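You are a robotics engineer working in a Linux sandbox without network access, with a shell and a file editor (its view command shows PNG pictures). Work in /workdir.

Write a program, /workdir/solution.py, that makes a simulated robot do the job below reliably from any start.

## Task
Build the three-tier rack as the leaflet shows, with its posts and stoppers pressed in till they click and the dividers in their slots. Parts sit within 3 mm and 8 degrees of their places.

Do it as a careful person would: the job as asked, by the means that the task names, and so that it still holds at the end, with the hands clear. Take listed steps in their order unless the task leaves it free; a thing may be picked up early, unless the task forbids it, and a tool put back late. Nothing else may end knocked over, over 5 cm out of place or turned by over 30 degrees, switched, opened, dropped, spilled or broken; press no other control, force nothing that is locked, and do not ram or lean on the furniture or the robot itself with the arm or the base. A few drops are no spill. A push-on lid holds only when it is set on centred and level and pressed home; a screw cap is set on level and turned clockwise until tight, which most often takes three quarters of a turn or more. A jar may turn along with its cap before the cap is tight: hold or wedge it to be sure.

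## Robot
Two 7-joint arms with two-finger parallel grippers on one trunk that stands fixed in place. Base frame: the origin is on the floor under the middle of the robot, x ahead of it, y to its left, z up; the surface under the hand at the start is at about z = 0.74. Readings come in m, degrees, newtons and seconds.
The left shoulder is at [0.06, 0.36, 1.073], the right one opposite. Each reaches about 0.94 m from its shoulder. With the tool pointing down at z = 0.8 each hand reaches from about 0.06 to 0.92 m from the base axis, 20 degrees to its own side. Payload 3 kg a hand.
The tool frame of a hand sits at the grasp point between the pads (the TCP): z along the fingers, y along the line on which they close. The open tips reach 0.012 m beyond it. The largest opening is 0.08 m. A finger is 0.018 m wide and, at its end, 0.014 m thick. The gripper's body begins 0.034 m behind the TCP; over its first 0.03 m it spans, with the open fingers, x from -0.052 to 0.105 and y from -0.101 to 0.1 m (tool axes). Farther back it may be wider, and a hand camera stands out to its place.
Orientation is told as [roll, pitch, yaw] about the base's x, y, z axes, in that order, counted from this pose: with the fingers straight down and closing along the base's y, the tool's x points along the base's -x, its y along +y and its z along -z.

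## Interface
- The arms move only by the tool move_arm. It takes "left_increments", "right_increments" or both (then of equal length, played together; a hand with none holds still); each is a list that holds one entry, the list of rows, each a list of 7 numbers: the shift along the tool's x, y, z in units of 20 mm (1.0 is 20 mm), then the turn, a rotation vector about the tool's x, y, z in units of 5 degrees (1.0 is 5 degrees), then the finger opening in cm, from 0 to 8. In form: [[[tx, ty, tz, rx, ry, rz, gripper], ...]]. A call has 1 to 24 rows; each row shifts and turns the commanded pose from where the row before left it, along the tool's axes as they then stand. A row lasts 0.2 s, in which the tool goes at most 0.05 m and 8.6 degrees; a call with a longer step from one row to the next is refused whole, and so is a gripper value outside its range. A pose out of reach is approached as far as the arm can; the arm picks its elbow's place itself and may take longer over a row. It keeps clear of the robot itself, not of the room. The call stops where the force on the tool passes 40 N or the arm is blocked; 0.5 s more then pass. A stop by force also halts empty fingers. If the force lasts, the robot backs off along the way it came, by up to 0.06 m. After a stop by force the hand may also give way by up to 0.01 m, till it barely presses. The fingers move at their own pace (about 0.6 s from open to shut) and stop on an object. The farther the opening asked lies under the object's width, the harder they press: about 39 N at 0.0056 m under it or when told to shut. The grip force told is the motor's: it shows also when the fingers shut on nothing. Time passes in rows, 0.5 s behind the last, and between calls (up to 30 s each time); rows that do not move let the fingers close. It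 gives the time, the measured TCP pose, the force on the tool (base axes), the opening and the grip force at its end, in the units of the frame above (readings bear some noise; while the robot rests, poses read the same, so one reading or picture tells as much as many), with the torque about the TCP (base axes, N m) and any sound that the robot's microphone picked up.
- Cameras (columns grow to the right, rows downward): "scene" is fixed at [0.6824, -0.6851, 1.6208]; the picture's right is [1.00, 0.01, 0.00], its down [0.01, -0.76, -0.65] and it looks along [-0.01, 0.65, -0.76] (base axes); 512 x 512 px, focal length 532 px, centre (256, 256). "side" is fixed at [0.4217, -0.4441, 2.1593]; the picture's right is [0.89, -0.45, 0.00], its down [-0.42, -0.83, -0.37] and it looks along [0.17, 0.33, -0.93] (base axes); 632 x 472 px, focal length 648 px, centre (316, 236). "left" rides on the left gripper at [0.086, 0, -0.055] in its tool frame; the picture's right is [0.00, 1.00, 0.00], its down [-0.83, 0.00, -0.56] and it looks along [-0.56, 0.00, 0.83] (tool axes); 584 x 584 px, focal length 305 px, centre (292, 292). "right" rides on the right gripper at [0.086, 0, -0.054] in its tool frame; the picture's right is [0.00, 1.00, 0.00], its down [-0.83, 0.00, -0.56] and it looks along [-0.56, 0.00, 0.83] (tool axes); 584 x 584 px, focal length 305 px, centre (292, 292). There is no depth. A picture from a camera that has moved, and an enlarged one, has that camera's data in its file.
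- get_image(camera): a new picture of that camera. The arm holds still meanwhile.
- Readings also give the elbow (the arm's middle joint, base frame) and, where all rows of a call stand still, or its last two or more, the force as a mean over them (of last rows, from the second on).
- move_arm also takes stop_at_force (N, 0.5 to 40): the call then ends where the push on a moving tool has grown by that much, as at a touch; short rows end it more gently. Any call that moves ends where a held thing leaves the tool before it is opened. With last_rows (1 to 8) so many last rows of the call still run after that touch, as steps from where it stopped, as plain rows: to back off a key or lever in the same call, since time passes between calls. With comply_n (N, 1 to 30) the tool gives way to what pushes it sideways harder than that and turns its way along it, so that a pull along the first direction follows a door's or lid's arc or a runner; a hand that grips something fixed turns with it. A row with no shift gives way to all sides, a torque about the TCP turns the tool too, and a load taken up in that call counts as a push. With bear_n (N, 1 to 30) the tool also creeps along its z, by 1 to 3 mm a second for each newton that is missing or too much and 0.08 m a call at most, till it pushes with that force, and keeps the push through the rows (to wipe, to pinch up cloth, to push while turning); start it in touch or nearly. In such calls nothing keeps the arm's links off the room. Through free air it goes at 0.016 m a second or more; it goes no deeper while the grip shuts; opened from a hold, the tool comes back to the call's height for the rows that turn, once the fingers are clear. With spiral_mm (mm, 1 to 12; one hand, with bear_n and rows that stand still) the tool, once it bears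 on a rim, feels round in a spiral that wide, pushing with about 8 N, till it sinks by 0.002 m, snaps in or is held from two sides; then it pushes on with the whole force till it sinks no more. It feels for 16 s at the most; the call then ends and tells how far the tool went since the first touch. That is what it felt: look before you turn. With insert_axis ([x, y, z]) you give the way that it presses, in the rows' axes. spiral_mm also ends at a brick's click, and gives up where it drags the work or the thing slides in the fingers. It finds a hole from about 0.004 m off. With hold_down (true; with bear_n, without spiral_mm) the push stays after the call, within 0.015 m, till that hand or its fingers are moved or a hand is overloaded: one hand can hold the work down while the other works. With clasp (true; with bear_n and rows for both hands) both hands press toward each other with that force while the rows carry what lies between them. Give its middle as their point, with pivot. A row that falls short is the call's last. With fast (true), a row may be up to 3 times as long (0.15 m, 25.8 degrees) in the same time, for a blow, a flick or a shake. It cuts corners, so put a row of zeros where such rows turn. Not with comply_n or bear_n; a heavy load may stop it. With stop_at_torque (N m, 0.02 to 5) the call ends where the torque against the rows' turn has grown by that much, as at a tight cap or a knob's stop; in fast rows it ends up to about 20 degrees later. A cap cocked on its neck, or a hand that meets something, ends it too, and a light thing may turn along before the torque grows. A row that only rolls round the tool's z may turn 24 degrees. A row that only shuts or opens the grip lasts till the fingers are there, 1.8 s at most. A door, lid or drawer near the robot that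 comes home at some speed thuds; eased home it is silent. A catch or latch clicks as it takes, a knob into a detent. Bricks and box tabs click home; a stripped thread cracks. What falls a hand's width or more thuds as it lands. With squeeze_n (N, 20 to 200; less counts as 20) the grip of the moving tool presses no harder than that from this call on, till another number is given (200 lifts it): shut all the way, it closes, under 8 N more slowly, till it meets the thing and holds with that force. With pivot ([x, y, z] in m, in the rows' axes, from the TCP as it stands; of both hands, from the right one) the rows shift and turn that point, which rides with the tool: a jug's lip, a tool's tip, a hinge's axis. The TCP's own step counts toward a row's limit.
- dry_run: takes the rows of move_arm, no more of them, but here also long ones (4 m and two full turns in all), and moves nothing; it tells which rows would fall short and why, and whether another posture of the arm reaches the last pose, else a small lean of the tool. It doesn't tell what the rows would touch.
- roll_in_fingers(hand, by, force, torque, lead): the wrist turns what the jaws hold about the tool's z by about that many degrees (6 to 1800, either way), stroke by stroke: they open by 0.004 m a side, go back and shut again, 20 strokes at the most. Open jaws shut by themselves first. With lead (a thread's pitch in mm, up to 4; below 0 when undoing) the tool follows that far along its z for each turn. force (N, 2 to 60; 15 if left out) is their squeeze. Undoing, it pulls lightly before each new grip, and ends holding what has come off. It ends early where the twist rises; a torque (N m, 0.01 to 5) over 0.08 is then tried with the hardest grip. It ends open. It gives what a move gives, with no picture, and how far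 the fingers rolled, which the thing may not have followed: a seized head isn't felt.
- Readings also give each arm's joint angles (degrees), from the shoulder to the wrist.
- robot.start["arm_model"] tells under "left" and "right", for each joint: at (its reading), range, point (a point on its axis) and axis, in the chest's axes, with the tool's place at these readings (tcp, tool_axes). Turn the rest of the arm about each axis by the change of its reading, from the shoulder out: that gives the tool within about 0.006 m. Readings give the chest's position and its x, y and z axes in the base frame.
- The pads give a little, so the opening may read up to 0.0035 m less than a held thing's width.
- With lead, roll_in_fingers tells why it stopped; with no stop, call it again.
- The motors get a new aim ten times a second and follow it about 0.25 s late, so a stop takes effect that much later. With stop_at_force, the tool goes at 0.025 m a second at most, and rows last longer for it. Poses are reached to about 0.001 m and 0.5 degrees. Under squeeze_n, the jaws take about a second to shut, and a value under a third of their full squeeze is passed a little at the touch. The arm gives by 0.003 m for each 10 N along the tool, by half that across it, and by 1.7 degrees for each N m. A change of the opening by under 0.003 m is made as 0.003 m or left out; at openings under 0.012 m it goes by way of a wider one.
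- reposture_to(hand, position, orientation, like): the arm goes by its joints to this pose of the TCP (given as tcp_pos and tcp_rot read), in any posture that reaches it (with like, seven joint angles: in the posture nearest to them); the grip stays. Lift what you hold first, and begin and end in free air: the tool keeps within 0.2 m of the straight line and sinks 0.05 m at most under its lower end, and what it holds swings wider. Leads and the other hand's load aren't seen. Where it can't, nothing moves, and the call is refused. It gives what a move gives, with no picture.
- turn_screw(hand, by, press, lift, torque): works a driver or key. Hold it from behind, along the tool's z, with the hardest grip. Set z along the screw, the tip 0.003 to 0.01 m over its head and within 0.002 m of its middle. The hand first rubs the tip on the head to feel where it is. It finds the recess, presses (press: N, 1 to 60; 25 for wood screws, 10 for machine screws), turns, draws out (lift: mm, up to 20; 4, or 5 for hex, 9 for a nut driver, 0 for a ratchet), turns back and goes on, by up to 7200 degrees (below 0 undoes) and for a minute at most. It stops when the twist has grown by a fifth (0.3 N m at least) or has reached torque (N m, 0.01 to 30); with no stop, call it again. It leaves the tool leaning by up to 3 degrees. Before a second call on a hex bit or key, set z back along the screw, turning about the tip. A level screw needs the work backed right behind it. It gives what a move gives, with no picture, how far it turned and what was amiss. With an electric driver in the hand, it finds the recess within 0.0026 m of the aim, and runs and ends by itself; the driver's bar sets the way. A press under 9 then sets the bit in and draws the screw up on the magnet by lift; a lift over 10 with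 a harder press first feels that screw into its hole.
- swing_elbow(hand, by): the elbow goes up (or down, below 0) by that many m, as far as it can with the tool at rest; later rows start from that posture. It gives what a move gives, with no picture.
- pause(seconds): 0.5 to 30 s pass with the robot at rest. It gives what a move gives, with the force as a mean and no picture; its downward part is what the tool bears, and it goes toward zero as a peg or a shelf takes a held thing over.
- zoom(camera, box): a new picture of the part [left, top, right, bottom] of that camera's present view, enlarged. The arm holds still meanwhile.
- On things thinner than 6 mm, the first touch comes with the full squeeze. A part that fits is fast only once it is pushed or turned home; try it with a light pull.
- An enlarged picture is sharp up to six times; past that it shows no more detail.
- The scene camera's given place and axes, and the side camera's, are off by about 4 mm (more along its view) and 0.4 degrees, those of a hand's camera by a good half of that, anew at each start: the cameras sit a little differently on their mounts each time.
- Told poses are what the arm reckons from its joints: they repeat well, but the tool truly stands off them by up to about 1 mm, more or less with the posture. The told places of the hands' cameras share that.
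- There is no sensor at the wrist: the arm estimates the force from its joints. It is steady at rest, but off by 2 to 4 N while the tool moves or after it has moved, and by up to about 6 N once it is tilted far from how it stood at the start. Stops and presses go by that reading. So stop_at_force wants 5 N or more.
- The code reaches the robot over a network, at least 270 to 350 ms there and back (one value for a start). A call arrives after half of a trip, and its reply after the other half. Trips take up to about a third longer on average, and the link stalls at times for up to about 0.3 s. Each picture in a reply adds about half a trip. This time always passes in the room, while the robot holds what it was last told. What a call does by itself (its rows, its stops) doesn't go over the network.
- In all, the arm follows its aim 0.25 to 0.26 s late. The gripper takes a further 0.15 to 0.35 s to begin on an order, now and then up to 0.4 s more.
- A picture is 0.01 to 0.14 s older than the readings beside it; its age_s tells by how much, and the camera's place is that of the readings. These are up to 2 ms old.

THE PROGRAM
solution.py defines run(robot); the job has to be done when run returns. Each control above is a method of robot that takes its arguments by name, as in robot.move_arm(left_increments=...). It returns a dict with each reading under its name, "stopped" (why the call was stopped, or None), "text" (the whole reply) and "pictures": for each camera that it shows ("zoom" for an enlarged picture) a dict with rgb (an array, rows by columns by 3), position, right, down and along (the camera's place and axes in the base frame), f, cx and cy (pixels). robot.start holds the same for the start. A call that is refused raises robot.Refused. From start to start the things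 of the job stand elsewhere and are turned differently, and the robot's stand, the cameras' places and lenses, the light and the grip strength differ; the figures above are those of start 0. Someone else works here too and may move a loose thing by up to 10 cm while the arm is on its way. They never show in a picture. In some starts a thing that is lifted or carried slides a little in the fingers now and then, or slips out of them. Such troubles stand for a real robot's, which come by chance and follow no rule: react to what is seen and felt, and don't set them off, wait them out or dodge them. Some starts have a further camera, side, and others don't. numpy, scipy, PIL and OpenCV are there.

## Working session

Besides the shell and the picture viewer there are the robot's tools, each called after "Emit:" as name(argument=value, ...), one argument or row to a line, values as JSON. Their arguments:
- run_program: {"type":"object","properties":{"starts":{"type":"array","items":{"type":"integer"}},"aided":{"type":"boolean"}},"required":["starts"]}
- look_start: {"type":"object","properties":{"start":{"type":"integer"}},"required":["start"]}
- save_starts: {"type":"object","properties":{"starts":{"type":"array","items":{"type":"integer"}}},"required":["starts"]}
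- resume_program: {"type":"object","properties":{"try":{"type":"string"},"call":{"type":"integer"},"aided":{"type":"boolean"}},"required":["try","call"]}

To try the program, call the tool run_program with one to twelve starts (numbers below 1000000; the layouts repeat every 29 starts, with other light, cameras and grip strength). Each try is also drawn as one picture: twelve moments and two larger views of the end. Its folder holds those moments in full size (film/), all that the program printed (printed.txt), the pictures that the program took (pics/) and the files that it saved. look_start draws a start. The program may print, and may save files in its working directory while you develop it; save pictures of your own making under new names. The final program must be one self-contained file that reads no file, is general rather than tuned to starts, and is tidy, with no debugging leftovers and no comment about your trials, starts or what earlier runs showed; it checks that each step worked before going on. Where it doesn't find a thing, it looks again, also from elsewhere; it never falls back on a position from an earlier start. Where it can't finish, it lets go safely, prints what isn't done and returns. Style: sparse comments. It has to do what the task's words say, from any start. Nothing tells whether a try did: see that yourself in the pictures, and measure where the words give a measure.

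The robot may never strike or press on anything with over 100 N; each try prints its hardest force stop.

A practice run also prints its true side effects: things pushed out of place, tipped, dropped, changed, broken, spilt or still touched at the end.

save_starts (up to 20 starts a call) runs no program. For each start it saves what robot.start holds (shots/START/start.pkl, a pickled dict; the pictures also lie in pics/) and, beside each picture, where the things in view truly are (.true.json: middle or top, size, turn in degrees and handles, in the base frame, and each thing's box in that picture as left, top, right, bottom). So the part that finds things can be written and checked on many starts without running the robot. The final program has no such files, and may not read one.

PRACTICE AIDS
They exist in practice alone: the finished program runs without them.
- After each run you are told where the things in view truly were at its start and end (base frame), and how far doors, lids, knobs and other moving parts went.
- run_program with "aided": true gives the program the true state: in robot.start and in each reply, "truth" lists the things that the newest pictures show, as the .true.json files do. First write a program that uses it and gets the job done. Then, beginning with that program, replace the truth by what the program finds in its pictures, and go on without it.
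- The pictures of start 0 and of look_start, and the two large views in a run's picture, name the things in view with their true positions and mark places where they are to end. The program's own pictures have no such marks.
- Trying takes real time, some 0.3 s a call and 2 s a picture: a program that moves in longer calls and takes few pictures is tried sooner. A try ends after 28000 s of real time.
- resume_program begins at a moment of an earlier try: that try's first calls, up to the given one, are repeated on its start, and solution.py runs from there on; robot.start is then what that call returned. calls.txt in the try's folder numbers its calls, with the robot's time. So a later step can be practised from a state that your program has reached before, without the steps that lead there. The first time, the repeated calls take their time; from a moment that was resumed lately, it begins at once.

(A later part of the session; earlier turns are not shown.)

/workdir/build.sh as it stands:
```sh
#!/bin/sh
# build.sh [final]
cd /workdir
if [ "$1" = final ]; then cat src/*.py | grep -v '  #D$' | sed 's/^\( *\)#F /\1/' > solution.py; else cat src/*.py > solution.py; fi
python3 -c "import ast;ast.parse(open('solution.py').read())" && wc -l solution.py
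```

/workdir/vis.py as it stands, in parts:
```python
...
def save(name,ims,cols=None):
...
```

Emit:
resume_program(
  try="061_start325",
  call=2,
)

```text
start 325: the program ran to its end; ended at 157 s after 66 calls; force stops 0; side effects: none; picture: runs/065_start325/film.png
truly, at the start (base frame, m): lavender rack tray middle [0.813, -0.065, 0.769], turned 89.0 degrees; pink rack tray middle [0.777, 0.226, 0.769], turned -89.0 degrees; teal rack tray middle [0.789, -0.304, 0.769], turned -89.0 degrees; yellow divider middle [0.625, -0.231, 0.769], turned -89.0 degrees; yellow divider middle [0.626, -0.283, 0.769], turned -89.0 degrees; yellow divider middle [0.626, -0.335, 0.769], turned -89.0 degrees; yellow divider middle [0.627, -0.387, 0.769], turned -89.0 degrees; white rack post middle [0.583, 0.314, 0.796], turned -179.0 degrees; white rack post middle [0.583, 0.262, 0.796], turned -179.0 degrees; white rack post middle [0.584, 0.21, 0.796], turned -179.0 degrees; white rack post middle [0.584, 0.158, 0.796], turned -179.0 degrees; white rack post middle [0.638, 0.314, 0.796], turned -179.0 degrees; white rack post middle [0.638, 0.262, 0.796], turned -179.0 degrees; white rack post middle [0.639, 0.21, 0.796], turned -179.0 degrees; white rack post middle [0.639, 0.158, 0.796], turned -179.0 degrees; white corner stopper middle [0.625, 0.041, 0.76], turned 76.0 degrees
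truly, at the end (base frame, m): lavender rack tray middle [0.813, -0.065, 0.769], turned 89.0 degrees; pink rack tray middle [0.777, 0.226, 0.769], turned -89.0 degrees; teal rack tray middle [0.789, -0.304, 0.769], turned -89.0 degrees; yellow divider middle [0.625, -0.231, 0.769], turned -89.0 degrees; yellow divider middle [0.626, -0.283, 0.769], turned -89.0 degrees; yellow divider middle [0.626, -0.335, 0.769], turned -89.0 degrees; yellow divider middle [0.627, -0.387, 0.769], turned -89.0 degrees; white rack post middle [0.583, 0.314, 0.796], turned -179.0 degrees; white rack post middle [0.583, 0.262, 0.796], turned -179.0 degrees; white rack post middle [0.584, 0.21, 0.796], turned -179.0 degrees; white rack post middle [0.584, 0.158, 0.796], turned -179.0 degrees; white rack post middle [0.638, 0.314, 0.796], turned -179.0 degrees; white rack post middle [0.638, 0.262, 0.796], turned -179.0 degrees; white rack post middle [0.639, 0.21, 0.796], turned -179.0 degrees; white rack post middle [0.639, 0.158, 0.796], turned -179.0 degrees; white corner stopper middle [0.625, 0.041, 0.76], turned 76.0 degrees
dist 0.21018080051393942
Trying again, as TEST bump.
[('lavender tray', array([ 0.8128, -0.0653,  0.7691])), ('pink tray', array([0.7774, 0.2254, 0.7688])), ('teal tray', array([ 0.789 , -0.3044,  0.7684]))] missing [0, 0, 0, 0]
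The rack is not finished, as TEST over. Not complete: the dividers on the lavender tray, the posts on the lavender tray, the next tray on the lavender tray, the posts on the pink tray, the next tray on the pink tray, the dividers on the teal tray, the stoppers on the teal tray.
```

```bash
cd /workdir && cp bak/final_m.py solution.py; d=$(ls -d runs/06*_start325 | tail -1); echo $d; sed -n '/TEST bump/,$p' $d/log.txt | cut -c1-170 | head -60
```

```text
runs/065_start325
TROUBLE TEST bump 
      t77 r (0.5530 -0.1714 0.7960 1.3 0.3 -0.0) err [-0.3, -0.2, -0.4] [0.0, 0.1, -0.0] F [0.0, -0.7, -0.9] w 0.0222 q [20, 26, 1, 131, 0, 23, 20]   
      t79 r (0.5528 -0.1717 0.8459 1.4 0.3 0.0) err [-0.4, -0.5, -0.4] [0.1, 0.1, 0.0] F [1.3, -1.1, -0.3] w 0.0222 q [20, 18, 1, 132, 0, 29, 20]   
      t84 r (0.5993 -0.5697 1.1110 -0.3 -0.3 0.0) err [-0.7, 0.3, 1.0] [-0.3, -0.3, 0.0] F [0.0, 0.2, 0.7] w 0.0222 q [-5, 4, -17, 108, 1, 68, -22]   
      t86 r (0.6001 -0.5702 1.1102 -0.3 -0.3 0.0) err [0.3, -0.3, -0.1] [-0.2, -0.2, 0.0] F [0.7, -0.3, -0.8] w 0.0222 q [-17, 4, -5, 108, 0, 68, -21] elbow  
      t91 l (0.5162 -0.1156 0.9420 -24.8 0.2 -3.8) err [0.7, 0.2, 0.3] [0.3, 0.2, 0.0] F [-0.1, 0.6, 0.1] w 0.08 q [45, 25, 1, 104, -3, 47, 24]   
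      t93 l (0.4885 -0.1724 0.9402 0.1 -0.2 -15.1) err [-0.3, 0.3, 0.2] [0.1, -0.2, -0.1] F [0.1, 0.3, 0.6] w 0.08 q [60, 28, -7, 103, -13, 41, 63]   
      t98 l (0.5518 -0.1558 0.9423 -90.0 0.0 0.2) err [0.1, 0.8, -0.8] [0.0, 0.0, 0.2] F [0.7, 0.5, -0.2] w 0.08 q [35, 37, 14, 84, -10, 60, -38]   
      t100 l (0.5514 -0.1565 0.9427 -89.9 -0.1 0.2) err [-0.3, -0.2, -0.1] [0.1, -0.1, 0.1] F [-0.2, 0.5, 0.6] w 0.08 q [45, 36, 2, 85, -1, 59, -43] elbow  
      t104 l (0.4851 -0.1818 0.9397 -170.1 -0.1 24.9) err [-0.1, -0.1, -0.3] [-0.1, -0.1, -0.1] F [1.6, 1.7, 1.3] w 0.08 q [50, 29, 6, 101, -37, 46, -89]   
   confirm teal tray 0.11 moved [7.4, -6.4, 0.3] lean 0 turn -1.5
search [ 0.7439 -0.2597] {'tray': 1, 'post': 0, 'divider': 0, 'stopper': 0}
      t111 l (0.6064 -0.2038 0.9398 -25.0 -0.2 -3.8) err [0.7, 0.4, -0.2] [0.0, -0.2, 0.0] F [0.0, 1.0, 0.4] w 0.08 q [51, 51, -8, 61, 6, 65, 19]   
      t113 l (0.6269 -0.2080 0.9402 -0.1 -0.3 -15.0) err [0.4, 0.1, 0.2] [-0.1, -0.3, -0.0] F [-0.2, -0.3, 0.3] w 0.08 q [58, 51, -17, 65, 3, 55, 47]   
      t115 l (0.6263 -0.2084 0.9400 -0.1 -0.1 -15.1) err [-0.4, -0.3, -0.1] [-0.1, 0.0, -0.1] F [0.0, 0.9, 0.3] w 0.08 q [47, 50, 0, 65, -13, 56, 54] elbow  
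      t120 l (0.6344 -0.1489 0.9425 -90.2 0.1 -0.1) err [0.5, -0.1, -0.6] [-0.2, 0.1, -0.1] F [1.1, -0.2, -1.3] w 0.08 q [30, 51, 20, 63, -16, 69, -42]   
      t121 l (0.6337 -0.1489 0.9427 -90.1 -0.1 0.1) err [-0.4, -0.0, -0.2] [-0.0, -0.1, 0.1] F [0.2, 1.5, -0.2] w 0.08 q [41, 49, 1, 63, -1, 68, -48] elbow  
      t126 l (0.6262 -0.2202 0.9399 -170.1 0.0 25.2) err [-0.8, -0.1, -0.1] [-0.1, 0.0, 0.2] F [1.0, 1.0, 0.8] w 0.08 q [48, 51, 3, 64, -30, 55, -106]   
   confirm yellow divider 0.90 moved [1.0, 0.4, 0.2] lean 0 turn -0.1
   confirm yellow divider 0.94 moved [0.7, 0.5, 0.6] lean 0 turn -0.1
   confirm yellow divider 0.91 moved [0.5, 0.3, 0.7] lean 0 turn -0.1
   picture v002_search
   found teal tray [ 0.789  -0.3044  0.7684] lean 0
   aim (0.6472 -0.1060 0.7639 -0.3 -0.3 0.0) 20.1
      t134 l (0.6031 0.4751 1.0900 -20.3 0.0 1.8) err [-0.1, 0.2, 0.5] [0.2, 0.0, 0.2] F [0.3, -0.8, 1.1] w 0.08 q [7, 1, -19, 114, -1, 66, -32]   
      t135 l (0.5999 0.5702 1.1096 0.2 0.0 0.0) err [-0.1, 0.2, -0.4] [0.2, 0.0, 0.0] F [-1.0, -0.6, -0.6] w 0.08 q [1, 4, -23, 108, 2, 68, -22]   
      t137 l (0.5999 0.5700 1.1097 0.2 0.0 0.0) err [-0.1, -0.1, -0.2] [0.1, 0.0, 0.0] F [-1.2, 1.5, 0.6] w 0.08 q [-9, 4, -12, 108, 1, 68, -22] elbow  
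      t142 r (0.6463 -0.1058 0.7891 -0.3 -0.2 0.0) err [-0.9, 0.2, 0.2] [0.0, 0.1, 0.0] F [-0.8, -0.1, -0.2] w 0.0222 q [16, 40, 7, 106, -8, 35, 29]   
      t143 r (0.6474 -0.1055 0.7823 -0.2 -0.3 -0.0) err [0.2, 0.5, 0.4] [0.1, 0.0, -0.0] F [-0.3, 0.9, -0.4] w 0.0222 q [16, 41, 7, 105, -9, 35, 29]   
      t146 r (0.6475 -0.1059 0.7628 -0.3 -0.3 0.0) err [0.3, 0.1, 1.9] [0.0, 0.0, 0.0] F [-0.7, 0.8, -0.7] w 0.0222 q [17, 43, 7, 104, -9, 33, 29] {'stop_at_force': 7} st
      t147 r (0.6475 -0.1059 0.7628 -0.3 -0.3 0.0) err [0.0, 0.0, 0.0] [0.0, 0.0, 0.0] F [-0.5, 0.6, -0.7] w 0.0352 q [17, 43, 7, 104, -9, 33, 29]   
      t149 r (0.6472 -0.1055 0.7978 -0.3 -0.3 0.0) err [-0.3, 0.4, -0.0] [0.0, 0.0, 0.0] F [0.9, 0.5, -0.2] w 0.0352 q [16, 39, 7, 106, -8, 36, 29]   
      t150 r (0.6474 -0.1060 0.8140 -0.3 -0.3 0.0) err [0.2, -0.0, 0.1] [0.0, 0.0, 0.0] F [-0.5, -1.3, -0.5] w 0.0352 q [16, 37, 8, 106, -8, 38, 29]   
      t152 r (0.6471 -0.1057 0.8242 -0.3 -0.3 0.0) err [-0.1, 0.3, 0.3] [0.0, 0.0, 0.0] F [-0.2, -0.4, -0.6] w 0.08 q [16, 36, 8, 106, -8, 38, 29]   
   confirm white stopper 0.89 moved [0.4, 0.2, -0.6] lean 89 turn -13.7
   picture v003_at_stopper
GIVEUP TEST over
      t157 r (0.6000 -0.5700 1.1105 -0.1 -0.1 -0.1) err [0.0, 0.0, 0.5] [-0.1, -0.1, -0.1] F [1.2, 0.4, -0.8] w 0.08 q [-15, 4, -7, 108, 0, 68, -21]   
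```

```bash
cd /workdir && ./build.sh final && cmp solution.py bak/final_n.py && grep -c '#D\|TEST' solution.py; awk 'length>120' solution.py | wc -l
```

```text
2460 solution.py
0
0
```

Emit:
run_program(
  starts=[327,328,329,330,331,332,333,334,335,336],
)

```text
start 327: the program ran to its end; ended at 1171 s after 539 calls; force stops 0; side effects: none; picture: runs/066_start327/film.png
truly, at the start (base frame, m): lavender rack tray middle [0.785, -0.053, 0.769], turned -111.0 degrees; pink rack tray middle [0.834, 0.299, 0.769], turned 12.0 degrees; teal rack tray middle [0.79, -0.315, 0.769], turned -90.0 degrees; yellow divider middle [0.627, -0.24, 0.769], turned -90.0 degrees; yellow divider middle [0.627, -0.292, 0.769], turned -90.0 degrees; yellow divider middle [0.627, -0.344, 0.769], turned -90.0 degrees; yellow divider middle [0.627, -0.396, 0.769], turned -90.0 degrees; white rack post middle [0.59, 0.305, 0.796], turned 180.0 degrees; white rack post middle [0.59, 0.253, 0.796], turned 180.0 degrees; white rack post middle [0.59, 0.201, 0.796], turned 180.0 degrees; white rack post middle [0.59, 0.149, 0.796], turned 180.0 degrees; white rack post middle [0.645, 0.305, 0.796], turned 180.0 degrees; white rack post middle [0.645, 0.253, 0.796], turned 180.0 degrees; white rack post middle [0.645, 0.201, 0.796], turned 180.0 degrees; white rack post middle [0.645, 0.149, 0.796], turned 180.0 degrees; white corner stopper middle [0.583, -0.194, 0.76], turned 86.0 degrees
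truly, at the end (base frame, m): lavender rack tray middle [0.702, -0.03, 0.769], turned -90.0 degrees; pink rack tray middle [0.701, -0.03, 0.874], turned -90.0 degrees; teal rack tray middle [0.701, -0.029, 0.979], turned -91.0 degrees; yellow divider middle [0.701, -0.061, 0.773], turned -91.0 degrees; yellow divider middle [0.702, 0.0, 0.773], turned -90.0 degrees; yellow divider middle [0.701, -0.061, 0.983], turned -91.0 degrees; yellow divider middle [0.702, 0.002, 0.983], turned -91.0 degrees; white rack post middle [0.771, 0.068, 0.821], turned 176.0 degrees; white rack post middle [0.633, 0.069, 0.821], turned 179.0 degrees; white rack post middle [0.632, -0.128, 0.926], turned -179.0 degrees; white rack post middle [0.77, -0.13, 0.821], turned -177.0 degrees; white rack post middle [0.632, -0.129, 0.821], turned 179.0 degrees; white rack post middle [0.77, -0.129, 0.926], turned -91.0 degrees; white rack post middle [0.771, 0.069, 0.926], turned -168.0 degrees; white rack post middle [0.633, 0.07, 0.926], turned 179.0 degrees; white corner stopper middle [0.633, 0.07, 1.002], turned 116.0 degrees
The rack is built.

start 328: the program ran to its end; ended at 1139 s after 522 calls; force stops 0; side effects: none; picture: runs/066_start328/film.png
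truly, at the start (base frame, m): lavender rack tray middle [0.745, 0.001, 0.769], turned -176.0 degrees; pink rack tray middle [0.782, 0.277, 0.769], turned -89.0 degrees; teal rack tray middle [0.795, -0.253, 0.769], turned -89.0 degrees; yellow divider middle [0.631, -0.18, 0.769], turned -89.0 degrees; yellow divider middle [0.632, -0.232, 0.769], turned -89.0 degrees; yellow divider middle [0.632, -0.284, 0.769], turned -89.0 degrees; yellow divider middle [0.633, -0.336, 0.769], turned -89.0 degrees; white rack post middle [0.588, 0.365, 0.796], turned -179.0 degrees; white rack post middle [0.589, 0.313, 0.796], turned -179.0 degrees; white rack post middle [0.589, 0.261, 0.796], turned -179.0 degrees; white rack post middle [0.59, 0.209, 0.796], turned -179.0 degrees; white rack post middle [0.643, 0.366, 0.796], turned -179.0 degrees; white rack post middle [0.644, 0.314, 0.796], turned -179.0 degrees; white rack post middle [0.644, 0.262, 0.796], turned -179.0 degrees; white rack post middle [0.645, 0.21, 0.796], turned -179.0 degrees; white corner stopper middle [0.628, 0.147, 0.76], turned -151.0 degrees
truly, at the end (base frame, m): lavender rack tray middle [0.746, -0.001, 0.769], turned -177.0 degrees; pink rack tray middle [0.747, -0.001, 0.874], turned -177.0 degrees; teal rack tray middle [0.748, -0.001, 0.979], turned 3.0 degrees; yellow divider middle [0.777, 0.001, 0.773], turned -177.0 degrees; yellow divider middle [0.715, -0.003, 0.773], turned 3.0 degrees; yellow divider middle [0.779, 0.001, 0.983], turned -177.0 degrees; yellow divider middle [0.717, -0.002, 0.983], turned 3.0 degrees; white rack post middle [0.651, -0.076, 0.821], turned -177.0 degrees; white rack post middle [0.842, 0.074, 0.926], turned -86.0 degrees; white rack post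 middle [0.644, 0.062, 0.926], turned -176.0 degrees; white rack post middle [0.849, -0.064, 0.821], turned 124.0 degrees; white rack post middle [0.841, 0.074, 0.821], turned 105.0 degrees; white rack post middle [0.643, 0.062, 0.821], turned -176.0 degrees; white rack post middle [0.652, -0.075, 0.926], turned -176.0 degrees; white rack post middle [0.85, -0.064, 0.926], turned 155.0 degrees; white corner stopper middle [0.842, 0.074, 1.002], turned 130.0 degrees
The rack is built.

start 329: the program ran to its end; ended at 1160 s after 541 calls; force stops 0; side effects: none; picture: runs/066_start329/film.png
truly, at the start (base frame, m): lavender rack tray middle [0.785, -0.059, 0.769], turned 78.0 degrees; pink rack tray middle [0.8, 0.221, 0.769], turned -91.0 degrees; teal rack tray middle [0.857, -0.376, 0.769], turned 179.0 degrees; yellow divider middle [0.636, -0.231, 0.769], turned -91.0 degrees; yellow divider middle [0.635, -0.283, 0.769], turned -91.0 degrees; yellow divider middle [0.634, -0.335, 0.769], turned -91.0 degrees; yellow divider middle [0.633, -0.387, 0.769], turned -91.0 degrees; white rack post middle [0.608, 0.315, 0.796], turned 179.0 degrees; white rack post middle [0.607, 0.263, 0.796], turned 179.0 degrees; white rack post middle [0.606, 0.211, 0.796], turned 179.0 degrees; white rack post middle [0.606, 0.159, 0.796], turned 179.0 degrees; white rack post middle [0.663, 0.314, 0.796], turned 179.0 degrees; white rack post middle [0.662, 0.262, 0.796], turned 179.0 degrees; white rack post middle [0.661, 0.21, 0.796], turned 179.0 degrees; white rack post middle [0.661, 0.158, 0.796], turned 179.0 degrees; white corner stopper middle [0.566, -0.18, 0.76], turned 49.0 degrees
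truly, at the end (base frame, m): lavender rack tray middle [0.718, -0.048, 0.769], turned 91.0 degrees; pink rack tray middle [0.718, -0.048, 0.874], turned -89.0 degrees; teal rack tray middle [0.718, -0.048, 0.979], turned -89.0 degrees; yellow divider middle [0.718, -0.078, 0.773], turned -89.0 degrees; yellow divider middle [0.717, -0.016, 0.773], turned -89.0 degrees; yellow divider middle [0.719, -0.078, 0.983], turned -89.0 degrees; yellow divider middle [0.718, -0.016, 0.983], turned -89.0 degrees; white rack post middle [0.651, -0.148, 0.821], turned 179.0 degrees; white rack post middle [0.785, 0.053, 0.926], turned -166.0 degrees; white rack post middle [0.647, 0.05, 0.926], turned 180.0 degrees; white rack post middle [0.789, -0.145, 0.821], turned -176.0 degrees; white rack post middle [0.784, 0.053, 0.821], turned -179.0 degrees; white rack post middle [0.646, 0.05, 0.821], turned -179.0 degrees; white rack post middle [0.651, -0.148, 0.926], turned 179.0 degrees; white rack post middle [0.789, -0.145, 0.926], turned -179.0 degrees; white corner stopper middle [0.647, 0.05, 1.002], turned 117.0 degrees
Trying again, as the white post has slid down to its pin.
The rack is built.

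start 330: the program ran to its end; ended at 1235 s after 573 calls; force stops 0; side effects: none; picture: runs/066_start330/film.png
truly, at the start (base frame, m): lavender rack tray middle [0.783, -0.067, 0.769], turned -91.0 degrees; pink rack tray middle [0.813, 0.199, 0.769], turned 90.0 degrees; teal rack tray middle [0.822, -0.333, 0.769], turned -91.0 degrees; yellow divider middle [0.661, -0.254, 0.769], turned -91.0 degrees; yellow divider middle [0.66, -0.306, 0.769], turned -91.0 degrees; yellow divider middle [0.658, -0.358, 0.769], turned -91.0 degrees; yellow divider middle [0.657, -0.41, 0.769], turned -91.0 degrees; white rack post middle [0.636, 0.291, 0.796], turned 179.0 degrees; white rack post middle [0.635, 0.239, 0.796], turned 179.0 degrees; white rack post middle [0.634, 0.187, 0.796], turned 179.0 degrees; white rack post middle [0.633, 0.135, 0.796], turned 179.0 degrees; white rack post middle [0.691, 0.29, 0.796], turned 179.0 degrees; white rack post middle [0.69, 0.238, 0.796], turned 179.0 degrees; white rack post middle [0.689, 0.186, 0.796], turned 179.0 degrees; white rack post middle [0.688, 0.134, 0.796], turned 179.0 degrees; white corner stopper middle [0.675, 0.069, 0.76], turned -178.0 degrees
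truly, at the end (base frame, m): lavender rack tray middle [0.785, -0.068, 0.769], turned -92.0 degrees; pink rack tray middle [0.785, -0.068, 0.874], turned 88.0 degrees; teal rack tray middle [0.786, -0.068, 0.979], turned -92.0 degrees; yellow divider middle [0.784, -0.099, 0.773], turned -92.0 degrees; yellow divider middle [0.786, -0.037, 0.773], turned 89.0 degrees; yellow divider middle [0.785, -0.099, 0.983], turned 89.0 degrees; yellow divider middle [0.787, -0.037, 0.983], turned 89.0 degrees; white rack post middle [0.856, 0.029, 0.821], turned -156.0 degrees; white rack post middle [0.857, 0.029, 0.926], turned 132.0 degrees; white rack post middle [0.852, -0.169, 0.926], turned 175.0 degrees; white rack post middle [0.851, -0.169, 0.821], turned 178.0 degrees; white rack post middle [0.718, 0.033, 0.821], turned 178.0 degrees; white rack post middle [0.714, -0.165, 0.926], turned -93.0 degrees; white rack post middle [0.719, 0.033, 0.926], turned 177.0 degrees; white rack post middle [0.713, -0.165, 0.821], turned 178.0 degrees; white corner stopper middle [0.857, 0.029, 1.002], turned 107.0 degrees
Trying again, as the white post has slid down to its pin.
The rack is built.

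start 331: the program ran to its end; ended at 1198 s after 565 calls; force stops 0; side effects: none; picture: runs/066_start331/film.png
truly, at the start (base frame, m): lavender rack tray middle [0.773, -0.015, 0.769], turned -80.0 degrees; pink rack tray middle [0.783, 0.265, 0.769], turned -90.0 degrees; teal rack tray middle [0.814, -0.357, 0.769], turned -177.0 degrees; yellow divider middle [0.627, -0.19, 0.769], turned -90.0 degrees; yellow divider middle [0.627, -0.242, 0.769], turned -90.0 degrees; yellow divider middle [0.627, -0.294, 0.769], turned -90.0 degrees; yellow divider middle [0.627, -0.346, 0.769], turned -90.0 degrees; white rack post middle [0.59, 0.355, 0.796], turned -180.0 degrees; white rack post middle [0.59, 0.303, 0.796], turned 180.0 degrees; white rack post middle [0.59, 0.251, 0.796], turned 180.0 degrees; white rack post middle [0.59, 0.199, 0.796], turned 180.0 degrees; white rack post middle [0.645, 0.355, 0.796], turned -180.0 degrees; white rack post middle [0.645, 0.303, 0.796], turned -180.0 degrees; white rack post middle [0.645, 0.251, 0.796], turned -180.0 degrees; white rack post middle [0.645, 0.199, 0.796], turned -180.0 degrees; white corner stopper middle [0.539, 0.199, 0.751], turned 179.0 degrees
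truly, at the end (base frame, m): lavender rack tray middle [0.774, -0.016, 0.769], turned -80.0 degrees; pink rack tray middle [0.775, -0.017, 0.874], turned -80.0 degrees; teal rack tray middle [0.775, -0.017, 0.979], turned -80.0 degrees; yellow divider middle [0.78, -0.047, 0.773], turned -80.0 degrees; yellow divider middle [0.769, 0.014, 0.773], turned 100.0 degrees; yellow divider middle [0.781, -0.048, 0.983], turned 100.0 degrees; yellow divider middle [0.77, 0.013, 0.983], turned 100.0 degrees; white rack post middle [0.825, 0.093, 0.821], turned -139.0 degrees; white rack post middle [0.724, -0.127, 0.926], turned 102.0 degrees; white rack post middle [0.825, 0.093, 0.926], turned -138.0 degrees; white rack post middle [0.86, -0.102, 0.821], turned 130.0 degrees; white rack post middle [0.724, -0.126, 0.821], turned -170.0 degrees; white rack post middle [0.689, 0.069, 0.821], turned 174.0 degrees; white rack post middle [0.689, 0.068, 0.926], turned 173.0 degrees; white rack post middle [0.86, -0.102, 0.926], turned 129.0 degrees; white corner stopper middle [0.826, 0.092, 1.002], turned 151.0 degrees
The rack is built.

start 332: the program ran to its end; ended at 1096 s after 496 calls; force stops 0; side effects: none; picture: runs/066_start332/film.png
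truly, at the start (base frame, m): lavender rack tray middle [0.805, -0.123, 0.769], turned -92.0 degrees; pink rack tray middle [0.788, 0.148, 0.769], turned -89.0 degrees; teal rack tray middle [0.801, -0.381, 0.769], turned -89.0 degrees; yellow divider middle [0.637, -0.308, 0.769], turned -89.0 degrees; yellow divider middle [0.638, -0.36, 0.769], turned -89.0 degrees; yellow divider middle [0.638, -0.412, 0.769], turned -89.0 degrees; yellow divider middle [0.639, -0.464, 0.769], turned -89.0 degrees; white rack post middle [0.594, 0.236, 0.796], turned -179.0 degrees; white rack post middle [0.595, 0.184, 0.796], turned -179.0 degrees; white rack post middle [0.595, 0.132, 0.796], turned -179.0 degrees; white rack post middle [0.596, 0.08, 0.796], turned -179.0 degrees; white rack post middle [0.649, 0.237, 0.796], turned -179.0 degrees; white rack post middle [0.65, 0.185, 0.796], turned -179.0 degrees; white rack post middle [0.65, 0.133, 0.796], turned -179.0 degrees; white rack post middle [0.651, 0.081, 0.796], turned -179.0 degrees; white corner stopper middle [0.61, 0.041, 0.76], turned -94.0 degrees
truly, at the end (base frame, m): lavender rack tray middle [0.714, -0.117, 0.769], turned -90.0 degrees; pink rack tray middle [0.715, -0.117, 0.874], turned -90.0 degrees; teal rack tray middle [0.715, -0.118, 0.979], turned -90.0 degrees; yellow divider middle [0.714, -0.148, 0.773], turned -90.0 degrees; yellow divider middle [0.714, -0.086, 0.773], turned -90.0 degrees; yellow divider middle [0.716, -0.148, 0.983], turned -90.0 degrees; yellow divider middle [0.715, -0.086, 0.983], turned -89.0 degrees; white rack post middle [0.644, -0.019, 0.821], turned -178.0 degrees; white rack post middle [0.647, -0.217, 0.926], turned 121.0 degrees; white rack post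 middle [0.785, -0.216, 0.926], turned -177.0 degrees; white rack post middle [0.784, -0.216, 0.821], turned 180.0 degrees; white rack post middle [0.782, -0.018, 0.821], turned -165.0 degrees; white rack post middle [0.783, -0.018, 0.926], turned -89.0 degrees; white rack post middle [0.645, -0.019, 0.926], turned -179.0 degrees; white rack post middle [0.646, -0.217, 0.821], turned -175.0 degrees; white corner stopper middle [0.785, -0.216, 1.002], turned -109.0 degrees
The rack is built.

start 333: the program ran to its end; ended at 1044 s after 488 calls; force stops 0; side effects: none; picture: runs/066_start333/film.png
truly, at the start (base frame, m): lavender rack tray middle [0.768, -0.006, 0.769], turned -88.0 degrees; pink rack tray middle [0.802, 0.254, 0.769], turned 99.0 degrees; teal rack tray middle [0.788, -0.307, 0.769], turned -91.0 degrees; yellow divider middle [0.626, -0.229, 0.769], turned -91.0 degrees; yellow divider middle [0.626, -0.281, 0.769], turned -91.0 degrees; yellow divider middle [0.625, -0.333, 0.769], turned -91.0 degrees; yellow divider middle [0.624, -0.385, 0.769], turned -91.0 degrees; white rack post middle [0.599, 0.317, 0.796], turned 179.0 degrees; white rack post middle [0.598, 0.265, 0.796], turned 179.0 degrees; white rack post middle [0.597, 0.213, 0.796], turned 179.0 degrees; white rack post middle [0.596, 0.161, 0.796], turned 179.0 degrees; white rack post middle [0.654, 0.316, 0.796], turned 179.0 degrees; white rack post middle [0.653, 0.264, 0.796], turned 179.0 degrees; white rack post middle [0.652, 0.212, 0.796], turned 179.0 degrees; white rack post middle [0.651, 0.16, 0.796], turned 179.0 degrees; white corner stopper middle [0.634, -0.191, 0.76], turned -100.0 degrees
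truly, at the end (base frame, m): lavender rack tray middle [0.769, -0.007, 0.769], turned -89.0 degrees; pink rack tray middle [0.77, -0.007, 0.874], turned 91.0 degrees; teal rack tray middle [0.771, -0.007, 0.979], turned -89.0 degrees; yellow divider middle [0.77, -0.038, 0.773], turned -89.0 degrees; yellow divider middle [0.769, 0.024, 0.773], turned 91.0 degrees; yellow divider middle [0.772, -0.038, 0.983], turned 91.0 degrees; yellow divider middle [0.77, 0.024, 0.983], turned 91.0 degrees; white rack post middle [0.702, -0.107, 0.821], turned -164.0 degrees; white rack post middle [0.699, 0.091, 0.821], turned 179.0 degrees; white rack post middle [0.703, -0.107, 0.926], turned -179.0 degrees; white rack post middle [0.84, -0.105, 0.821], turned -178.0 degrees; white rack post middle [0.837, 0.093, 0.821], turned -153.0 degrees; white rack post middle [0.837, 0.093, 0.926], turned -91.0 degrees; white rack post middle [0.699, 0.091, 0.926], turned 179.0 degrees; white rack post middle [0.841, -0.105, 0.926], turned -165.0 degrees; white corner stopper middle [0.841, -0.105, 1.002], turned -85.0 degrees
The rack is built.

start 334: the program ran to its end; ended at 1182 s after 525 calls; force stops 0; side effects: none; picture: runs/066_start334/film.png
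truly, at the start (base frame, m): lavender rack tray middle [0.742, -0.076, 0.769], turned -95.0 degrees; pink rack tray middle [0.795, 0.204, 0.769], turned -91.0 degrees; teal rack tray middle [0.798, -0.343, 0.769], turned -91.0 degrees; yellow divider middle [0.637, -0.264, 0.769], turned -91.0 degrees; yellow divider middle [0.636, -0.316, 0.769], turned -91.0 degrees; yellow divider middle [0.635, -0.368, 0.769], turned -91.0 degrees; yellow divider middle [0.633, -0.42, 0.769], turned -91.0 degrees; white rack post middle [0.612, 0.281, 0.796], turned 179.0 degrees; white rack post middle [0.61, 0.229, 0.796], turned 179.0 degrees; white rack post middle [0.609, 0.177, 0.796], turned 179.0 degrees; white rack post middle [0.608, 0.125, 0.796], turned 179.0 degrees; white rack post middle [0.667, 0.28, 0.796], turned 179.0 degrees; white rack post middle [0.665, 0.228, 0.796], turned 179.0 degrees; white rack post middle [0.664, 0.176, 0.796], turned 179.0 degrees; white rack post middle [0.663, 0.124, 0.796], turned 179.0 degrees; white corner stopper middle [0.854, -0.114, 0.76], turned -77.0 degrees
truly, at the end (base frame, m): lavender rack tray middle [0.741, -0.077, 0.769], turned -95.0 degrees; pink rack tray middle [0.741, -0.077, 0.874], turned -95.0 degrees; teal rack tray middle [0.741, -0.078, 0.979], turned -94.0 degrees; yellow divider middle [0.739, -0.108, 0.773], turned -95.0 degrees; yellow divider middle [0.744, -0.047, 0.773], turned -95.0 degrees; yellow divider middle [0.739, -0.109, 0.983], turned -94.0 degrees; yellow divider middle [0.743, -0.046, 0.983], turned -94.0 degrees; white rack post middle [0.818, 0.016, 0.821], turned 115.0 degrees; white rack post middle [0.681, 0.027, 0.821], turned 172.0 degrees; white rack post middle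 [0.664, -0.17, 0.926], turned -170.0 degrees; white rack post middle [0.802, -0.182, 0.821], turned 173.0 degrees; white rack post middle [0.664, -0.17, 0.821], turned -172.0 degrees; white rack post middle [0.818, 0.016, 0.926], turned -81.0 degrees; white rack post middle [0.68, 0.027, 0.926], turned 175.0 degrees; white rack post middle [0.802, -0.181, 0.926], turned 174.0 degrees; white corner stopper middle [0.68, 0.027, 1.002], turned 103.0 degrees
The rack is built.

start 335: the program ran to its end; ended at 1420 s after 643 calls; force stops 0; side effects: none; picture: runs/066_start335/film.png
truly, at the start (base frame, m): lavender rack tray middle [0.747, -0.048, 0.769], turned -89.0 degrees; pink rack tray middle [0.79, 0.228, 0.769], turned 89.0 degrees; teal rack tray middle [0.801, -0.325, 0.769], turned 85.0 degrees; yellow divider middle [0.632, -0.239, 0.769], turned -89.0 degrees; yellow divider middle [0.632, -0.291, 0.769], turned -89.0 degrees; yellow divider middle [0.633, -0.343, 0.769], turned -89.0 degrees; yellow divider middle [0.634, -0.395, 0.769], turned -89.0 degrees; white rack post middle [0.588, 0.305, 0.796], turned -179.0 degrees; white rack post middle [0.588, 0.253, 0.796], turned -179.0 degrees; white rack post middle [0.589, 0.201, 0.796], turned -179.0 degrees; white rack post middle [0.59, 0.149, 0.796], turned -179.0 degrees; white rack post middle [0.643, 0.306, 0.796], turned -179.0 degrees; white rack post middle [0.643, 0.254, 0.796], turned -179.0 degrees; white rack post middle [0.644, 0.202, 0.796], turned -179.0 degrees; white rack post middle [0.645, 0.15, 0.796], turned -179.0 degrees; white corner stopper middle [0.549, 0.038, 0.753], turned 155.0 degrees
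truly, at the end (base frame, m): lavender rack tray middle [0.749, -0.046, 0.769], turned -89.0 degrees; pink rack tray middle [0.749, -0.046, 0.874], turned 91.0 degrees; teal rack tray middle [0.75, -0.046, 0.979], turned 91.0 degrees; yellow divider middle [0.749, -0.077, 0.773], turned -89.0 degrees; yellow divider middle [0.748, -0.014, 0.773], turned 91.0 degrees; yellow divider middle [0.75, -0.077, 0.983], turned -89.0 degrees; yellow divider middle [0.75, -0.015, 0.983], turned 91.0 degrees; white rack post middle [0.681, -0.146, 0.821], turned -161.0 degrees; white rack post middle [0.817, 0.054, 0.926], turned -74.0 degrees; white rack post middle [0.682, -0.146, 0.926], turned -163.0 degrees; white rack post middle [0.819, -0.144, 0.821], turned 179.0 degrees; white rack post middle [0.816, 0.054, 0.821], turned -149.0 degrees; white rack post middle [0.678, 0.052, 0.821], turned -177.0 degrees; white rack post middle [0.679, 0.052, 0.926], turned -175.0 degrees; white rack post middle [0.82, -0.144, 0.926], turned 150.0 degrees; white corner stopper middle [0.682, -0.146, 1.002], turned -168.0 degrees
Trying again, as the white stopper does not lie as it seemed.
Trying again, as the yellow divider slipped out.
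Trying again, as the yellow divider slipped out.
Trying again, as the yellow divider slipped out.
The rack is built.

start 336: the program ran to its end; ended at 1177 s after 522 calls; force stops 0; side effects: none; picture: runs/066_start336/film.png
truly, at the start (base frame, m): lavender rack tray middle [0.703, -0.024, 0.769], turned -92.0 degrees; pink rack tray middle [0.85, 0.276, 0.769], turned 5.0 degrees; teal rack tray middle [0.843, -0.383, 0.769], turned 15.0 degrees; yellow divider middle [0.636, -0.243, 0.769], turned -89.0 degrees; yellow divider middle [0.636, -0.295, 0.769], turned -89.0 degrees; yellow divider middle [0.637, -0.347, 0.769], turned -89.0 degrees; yellow divider middle [0.637, -0.399, 0.769], turned -89.0 degrees; white rack post middle [0.593, 0.302, 0.796], turned -179.0 degrees; white rack post middle [0.594, 0.25, 0.796], turned -179.0 degrees; white rack post middle [0.594, 0.198, 0.796], turned -179.0 degrees; white rack post middle [0.595, 0.146, 0.796], turned -179.0 degrees; white rack post middle [0.648, 0.303, 0.796], turned -179.0 degrees; white rack post middle [0.649, 0.251, 0.796], turned -179.0 degrees; white rack post middle [0.649, 0.199, 0.796], turned -179.0 degrees; white rack post middle [0.65, 0.147, 0.796], turned -179.0 degrees; white corner stopper middle [0.859, 0.033, 0.76], turned 75.0 degrees
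truly, at the end (base frame, m): lavender rack tray middle [0.704, -0.024, 0.769], turned -93.0 degrees; pink rack tray middle [0.704, -0.023, 0.874], turned -93.0 degrees; teal rack tray middle [0.704, -0.024, 0.979], turned 87.0 degrees; yellow divider middle [0.702, -0.054, 0.773], turned -93.0 degrees; yellow divider middle [0.705, 0.007, 0.773], turned -93.0 degrees; yellow divider middle [0.702, -0.054, 0.983], turned -93.0 degrees; yellow divider middle [0.705, 0.007, 0.983], turned -93.0 degrees; white rack post middle [0.63, -0.119, 0.821], turned 176.0 degrees; white rack post middle [0.778, 0.072, 0.926], turned -150.0 degrees; white rack post middle [0.64, 0.079, 0.926], turned 178.0 degrees; white rack post middle [0.768, -0.125, 0.926], turned 162.0 degrees; white rack post middle [0.778, 0.072, 0.821], turned 177.0 degrees; white rack post middle [0.64, 0.079, 0.821], turned 179.0 degrees; white rack post middle [0.63, -0.119, 0.926], turned 175.0 degrees; white rack post middle [0.768, -0.126, 0.821], turned 179.0 degrees; white corner stopper middle [0.63, -0.119, 1.002], turned -155.0 degrees
Trying again, as the white stopper is not where it was.
Trying again, as the white stopper is not where it was.
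The rack is built.
```

```bash
cd /workdir && cmp solution.py bak/final_n.py && echo same && python3 - <<'E'
import glob
from PIL import Image, ImageDraw
W=Image.new('RGB',(400*5,400*4))
for k,s in enumerate(range(327,337)):
    ps=sorted(glob.glob(f'runs/066_start{s}/pics/*.png'))
    for j,p in enumerate(ps[-2:]):
        im=Image.open(p).convert('RGB').resize((400,400)); ImageDraw.Draw(im).text((4,4),str(s),fill=(255,255,0)); W.paste(im,(400*(k%5),400*(2*(k//5)+j)))
W.save('/tmp/tops.png')
E
```

```text
same
```

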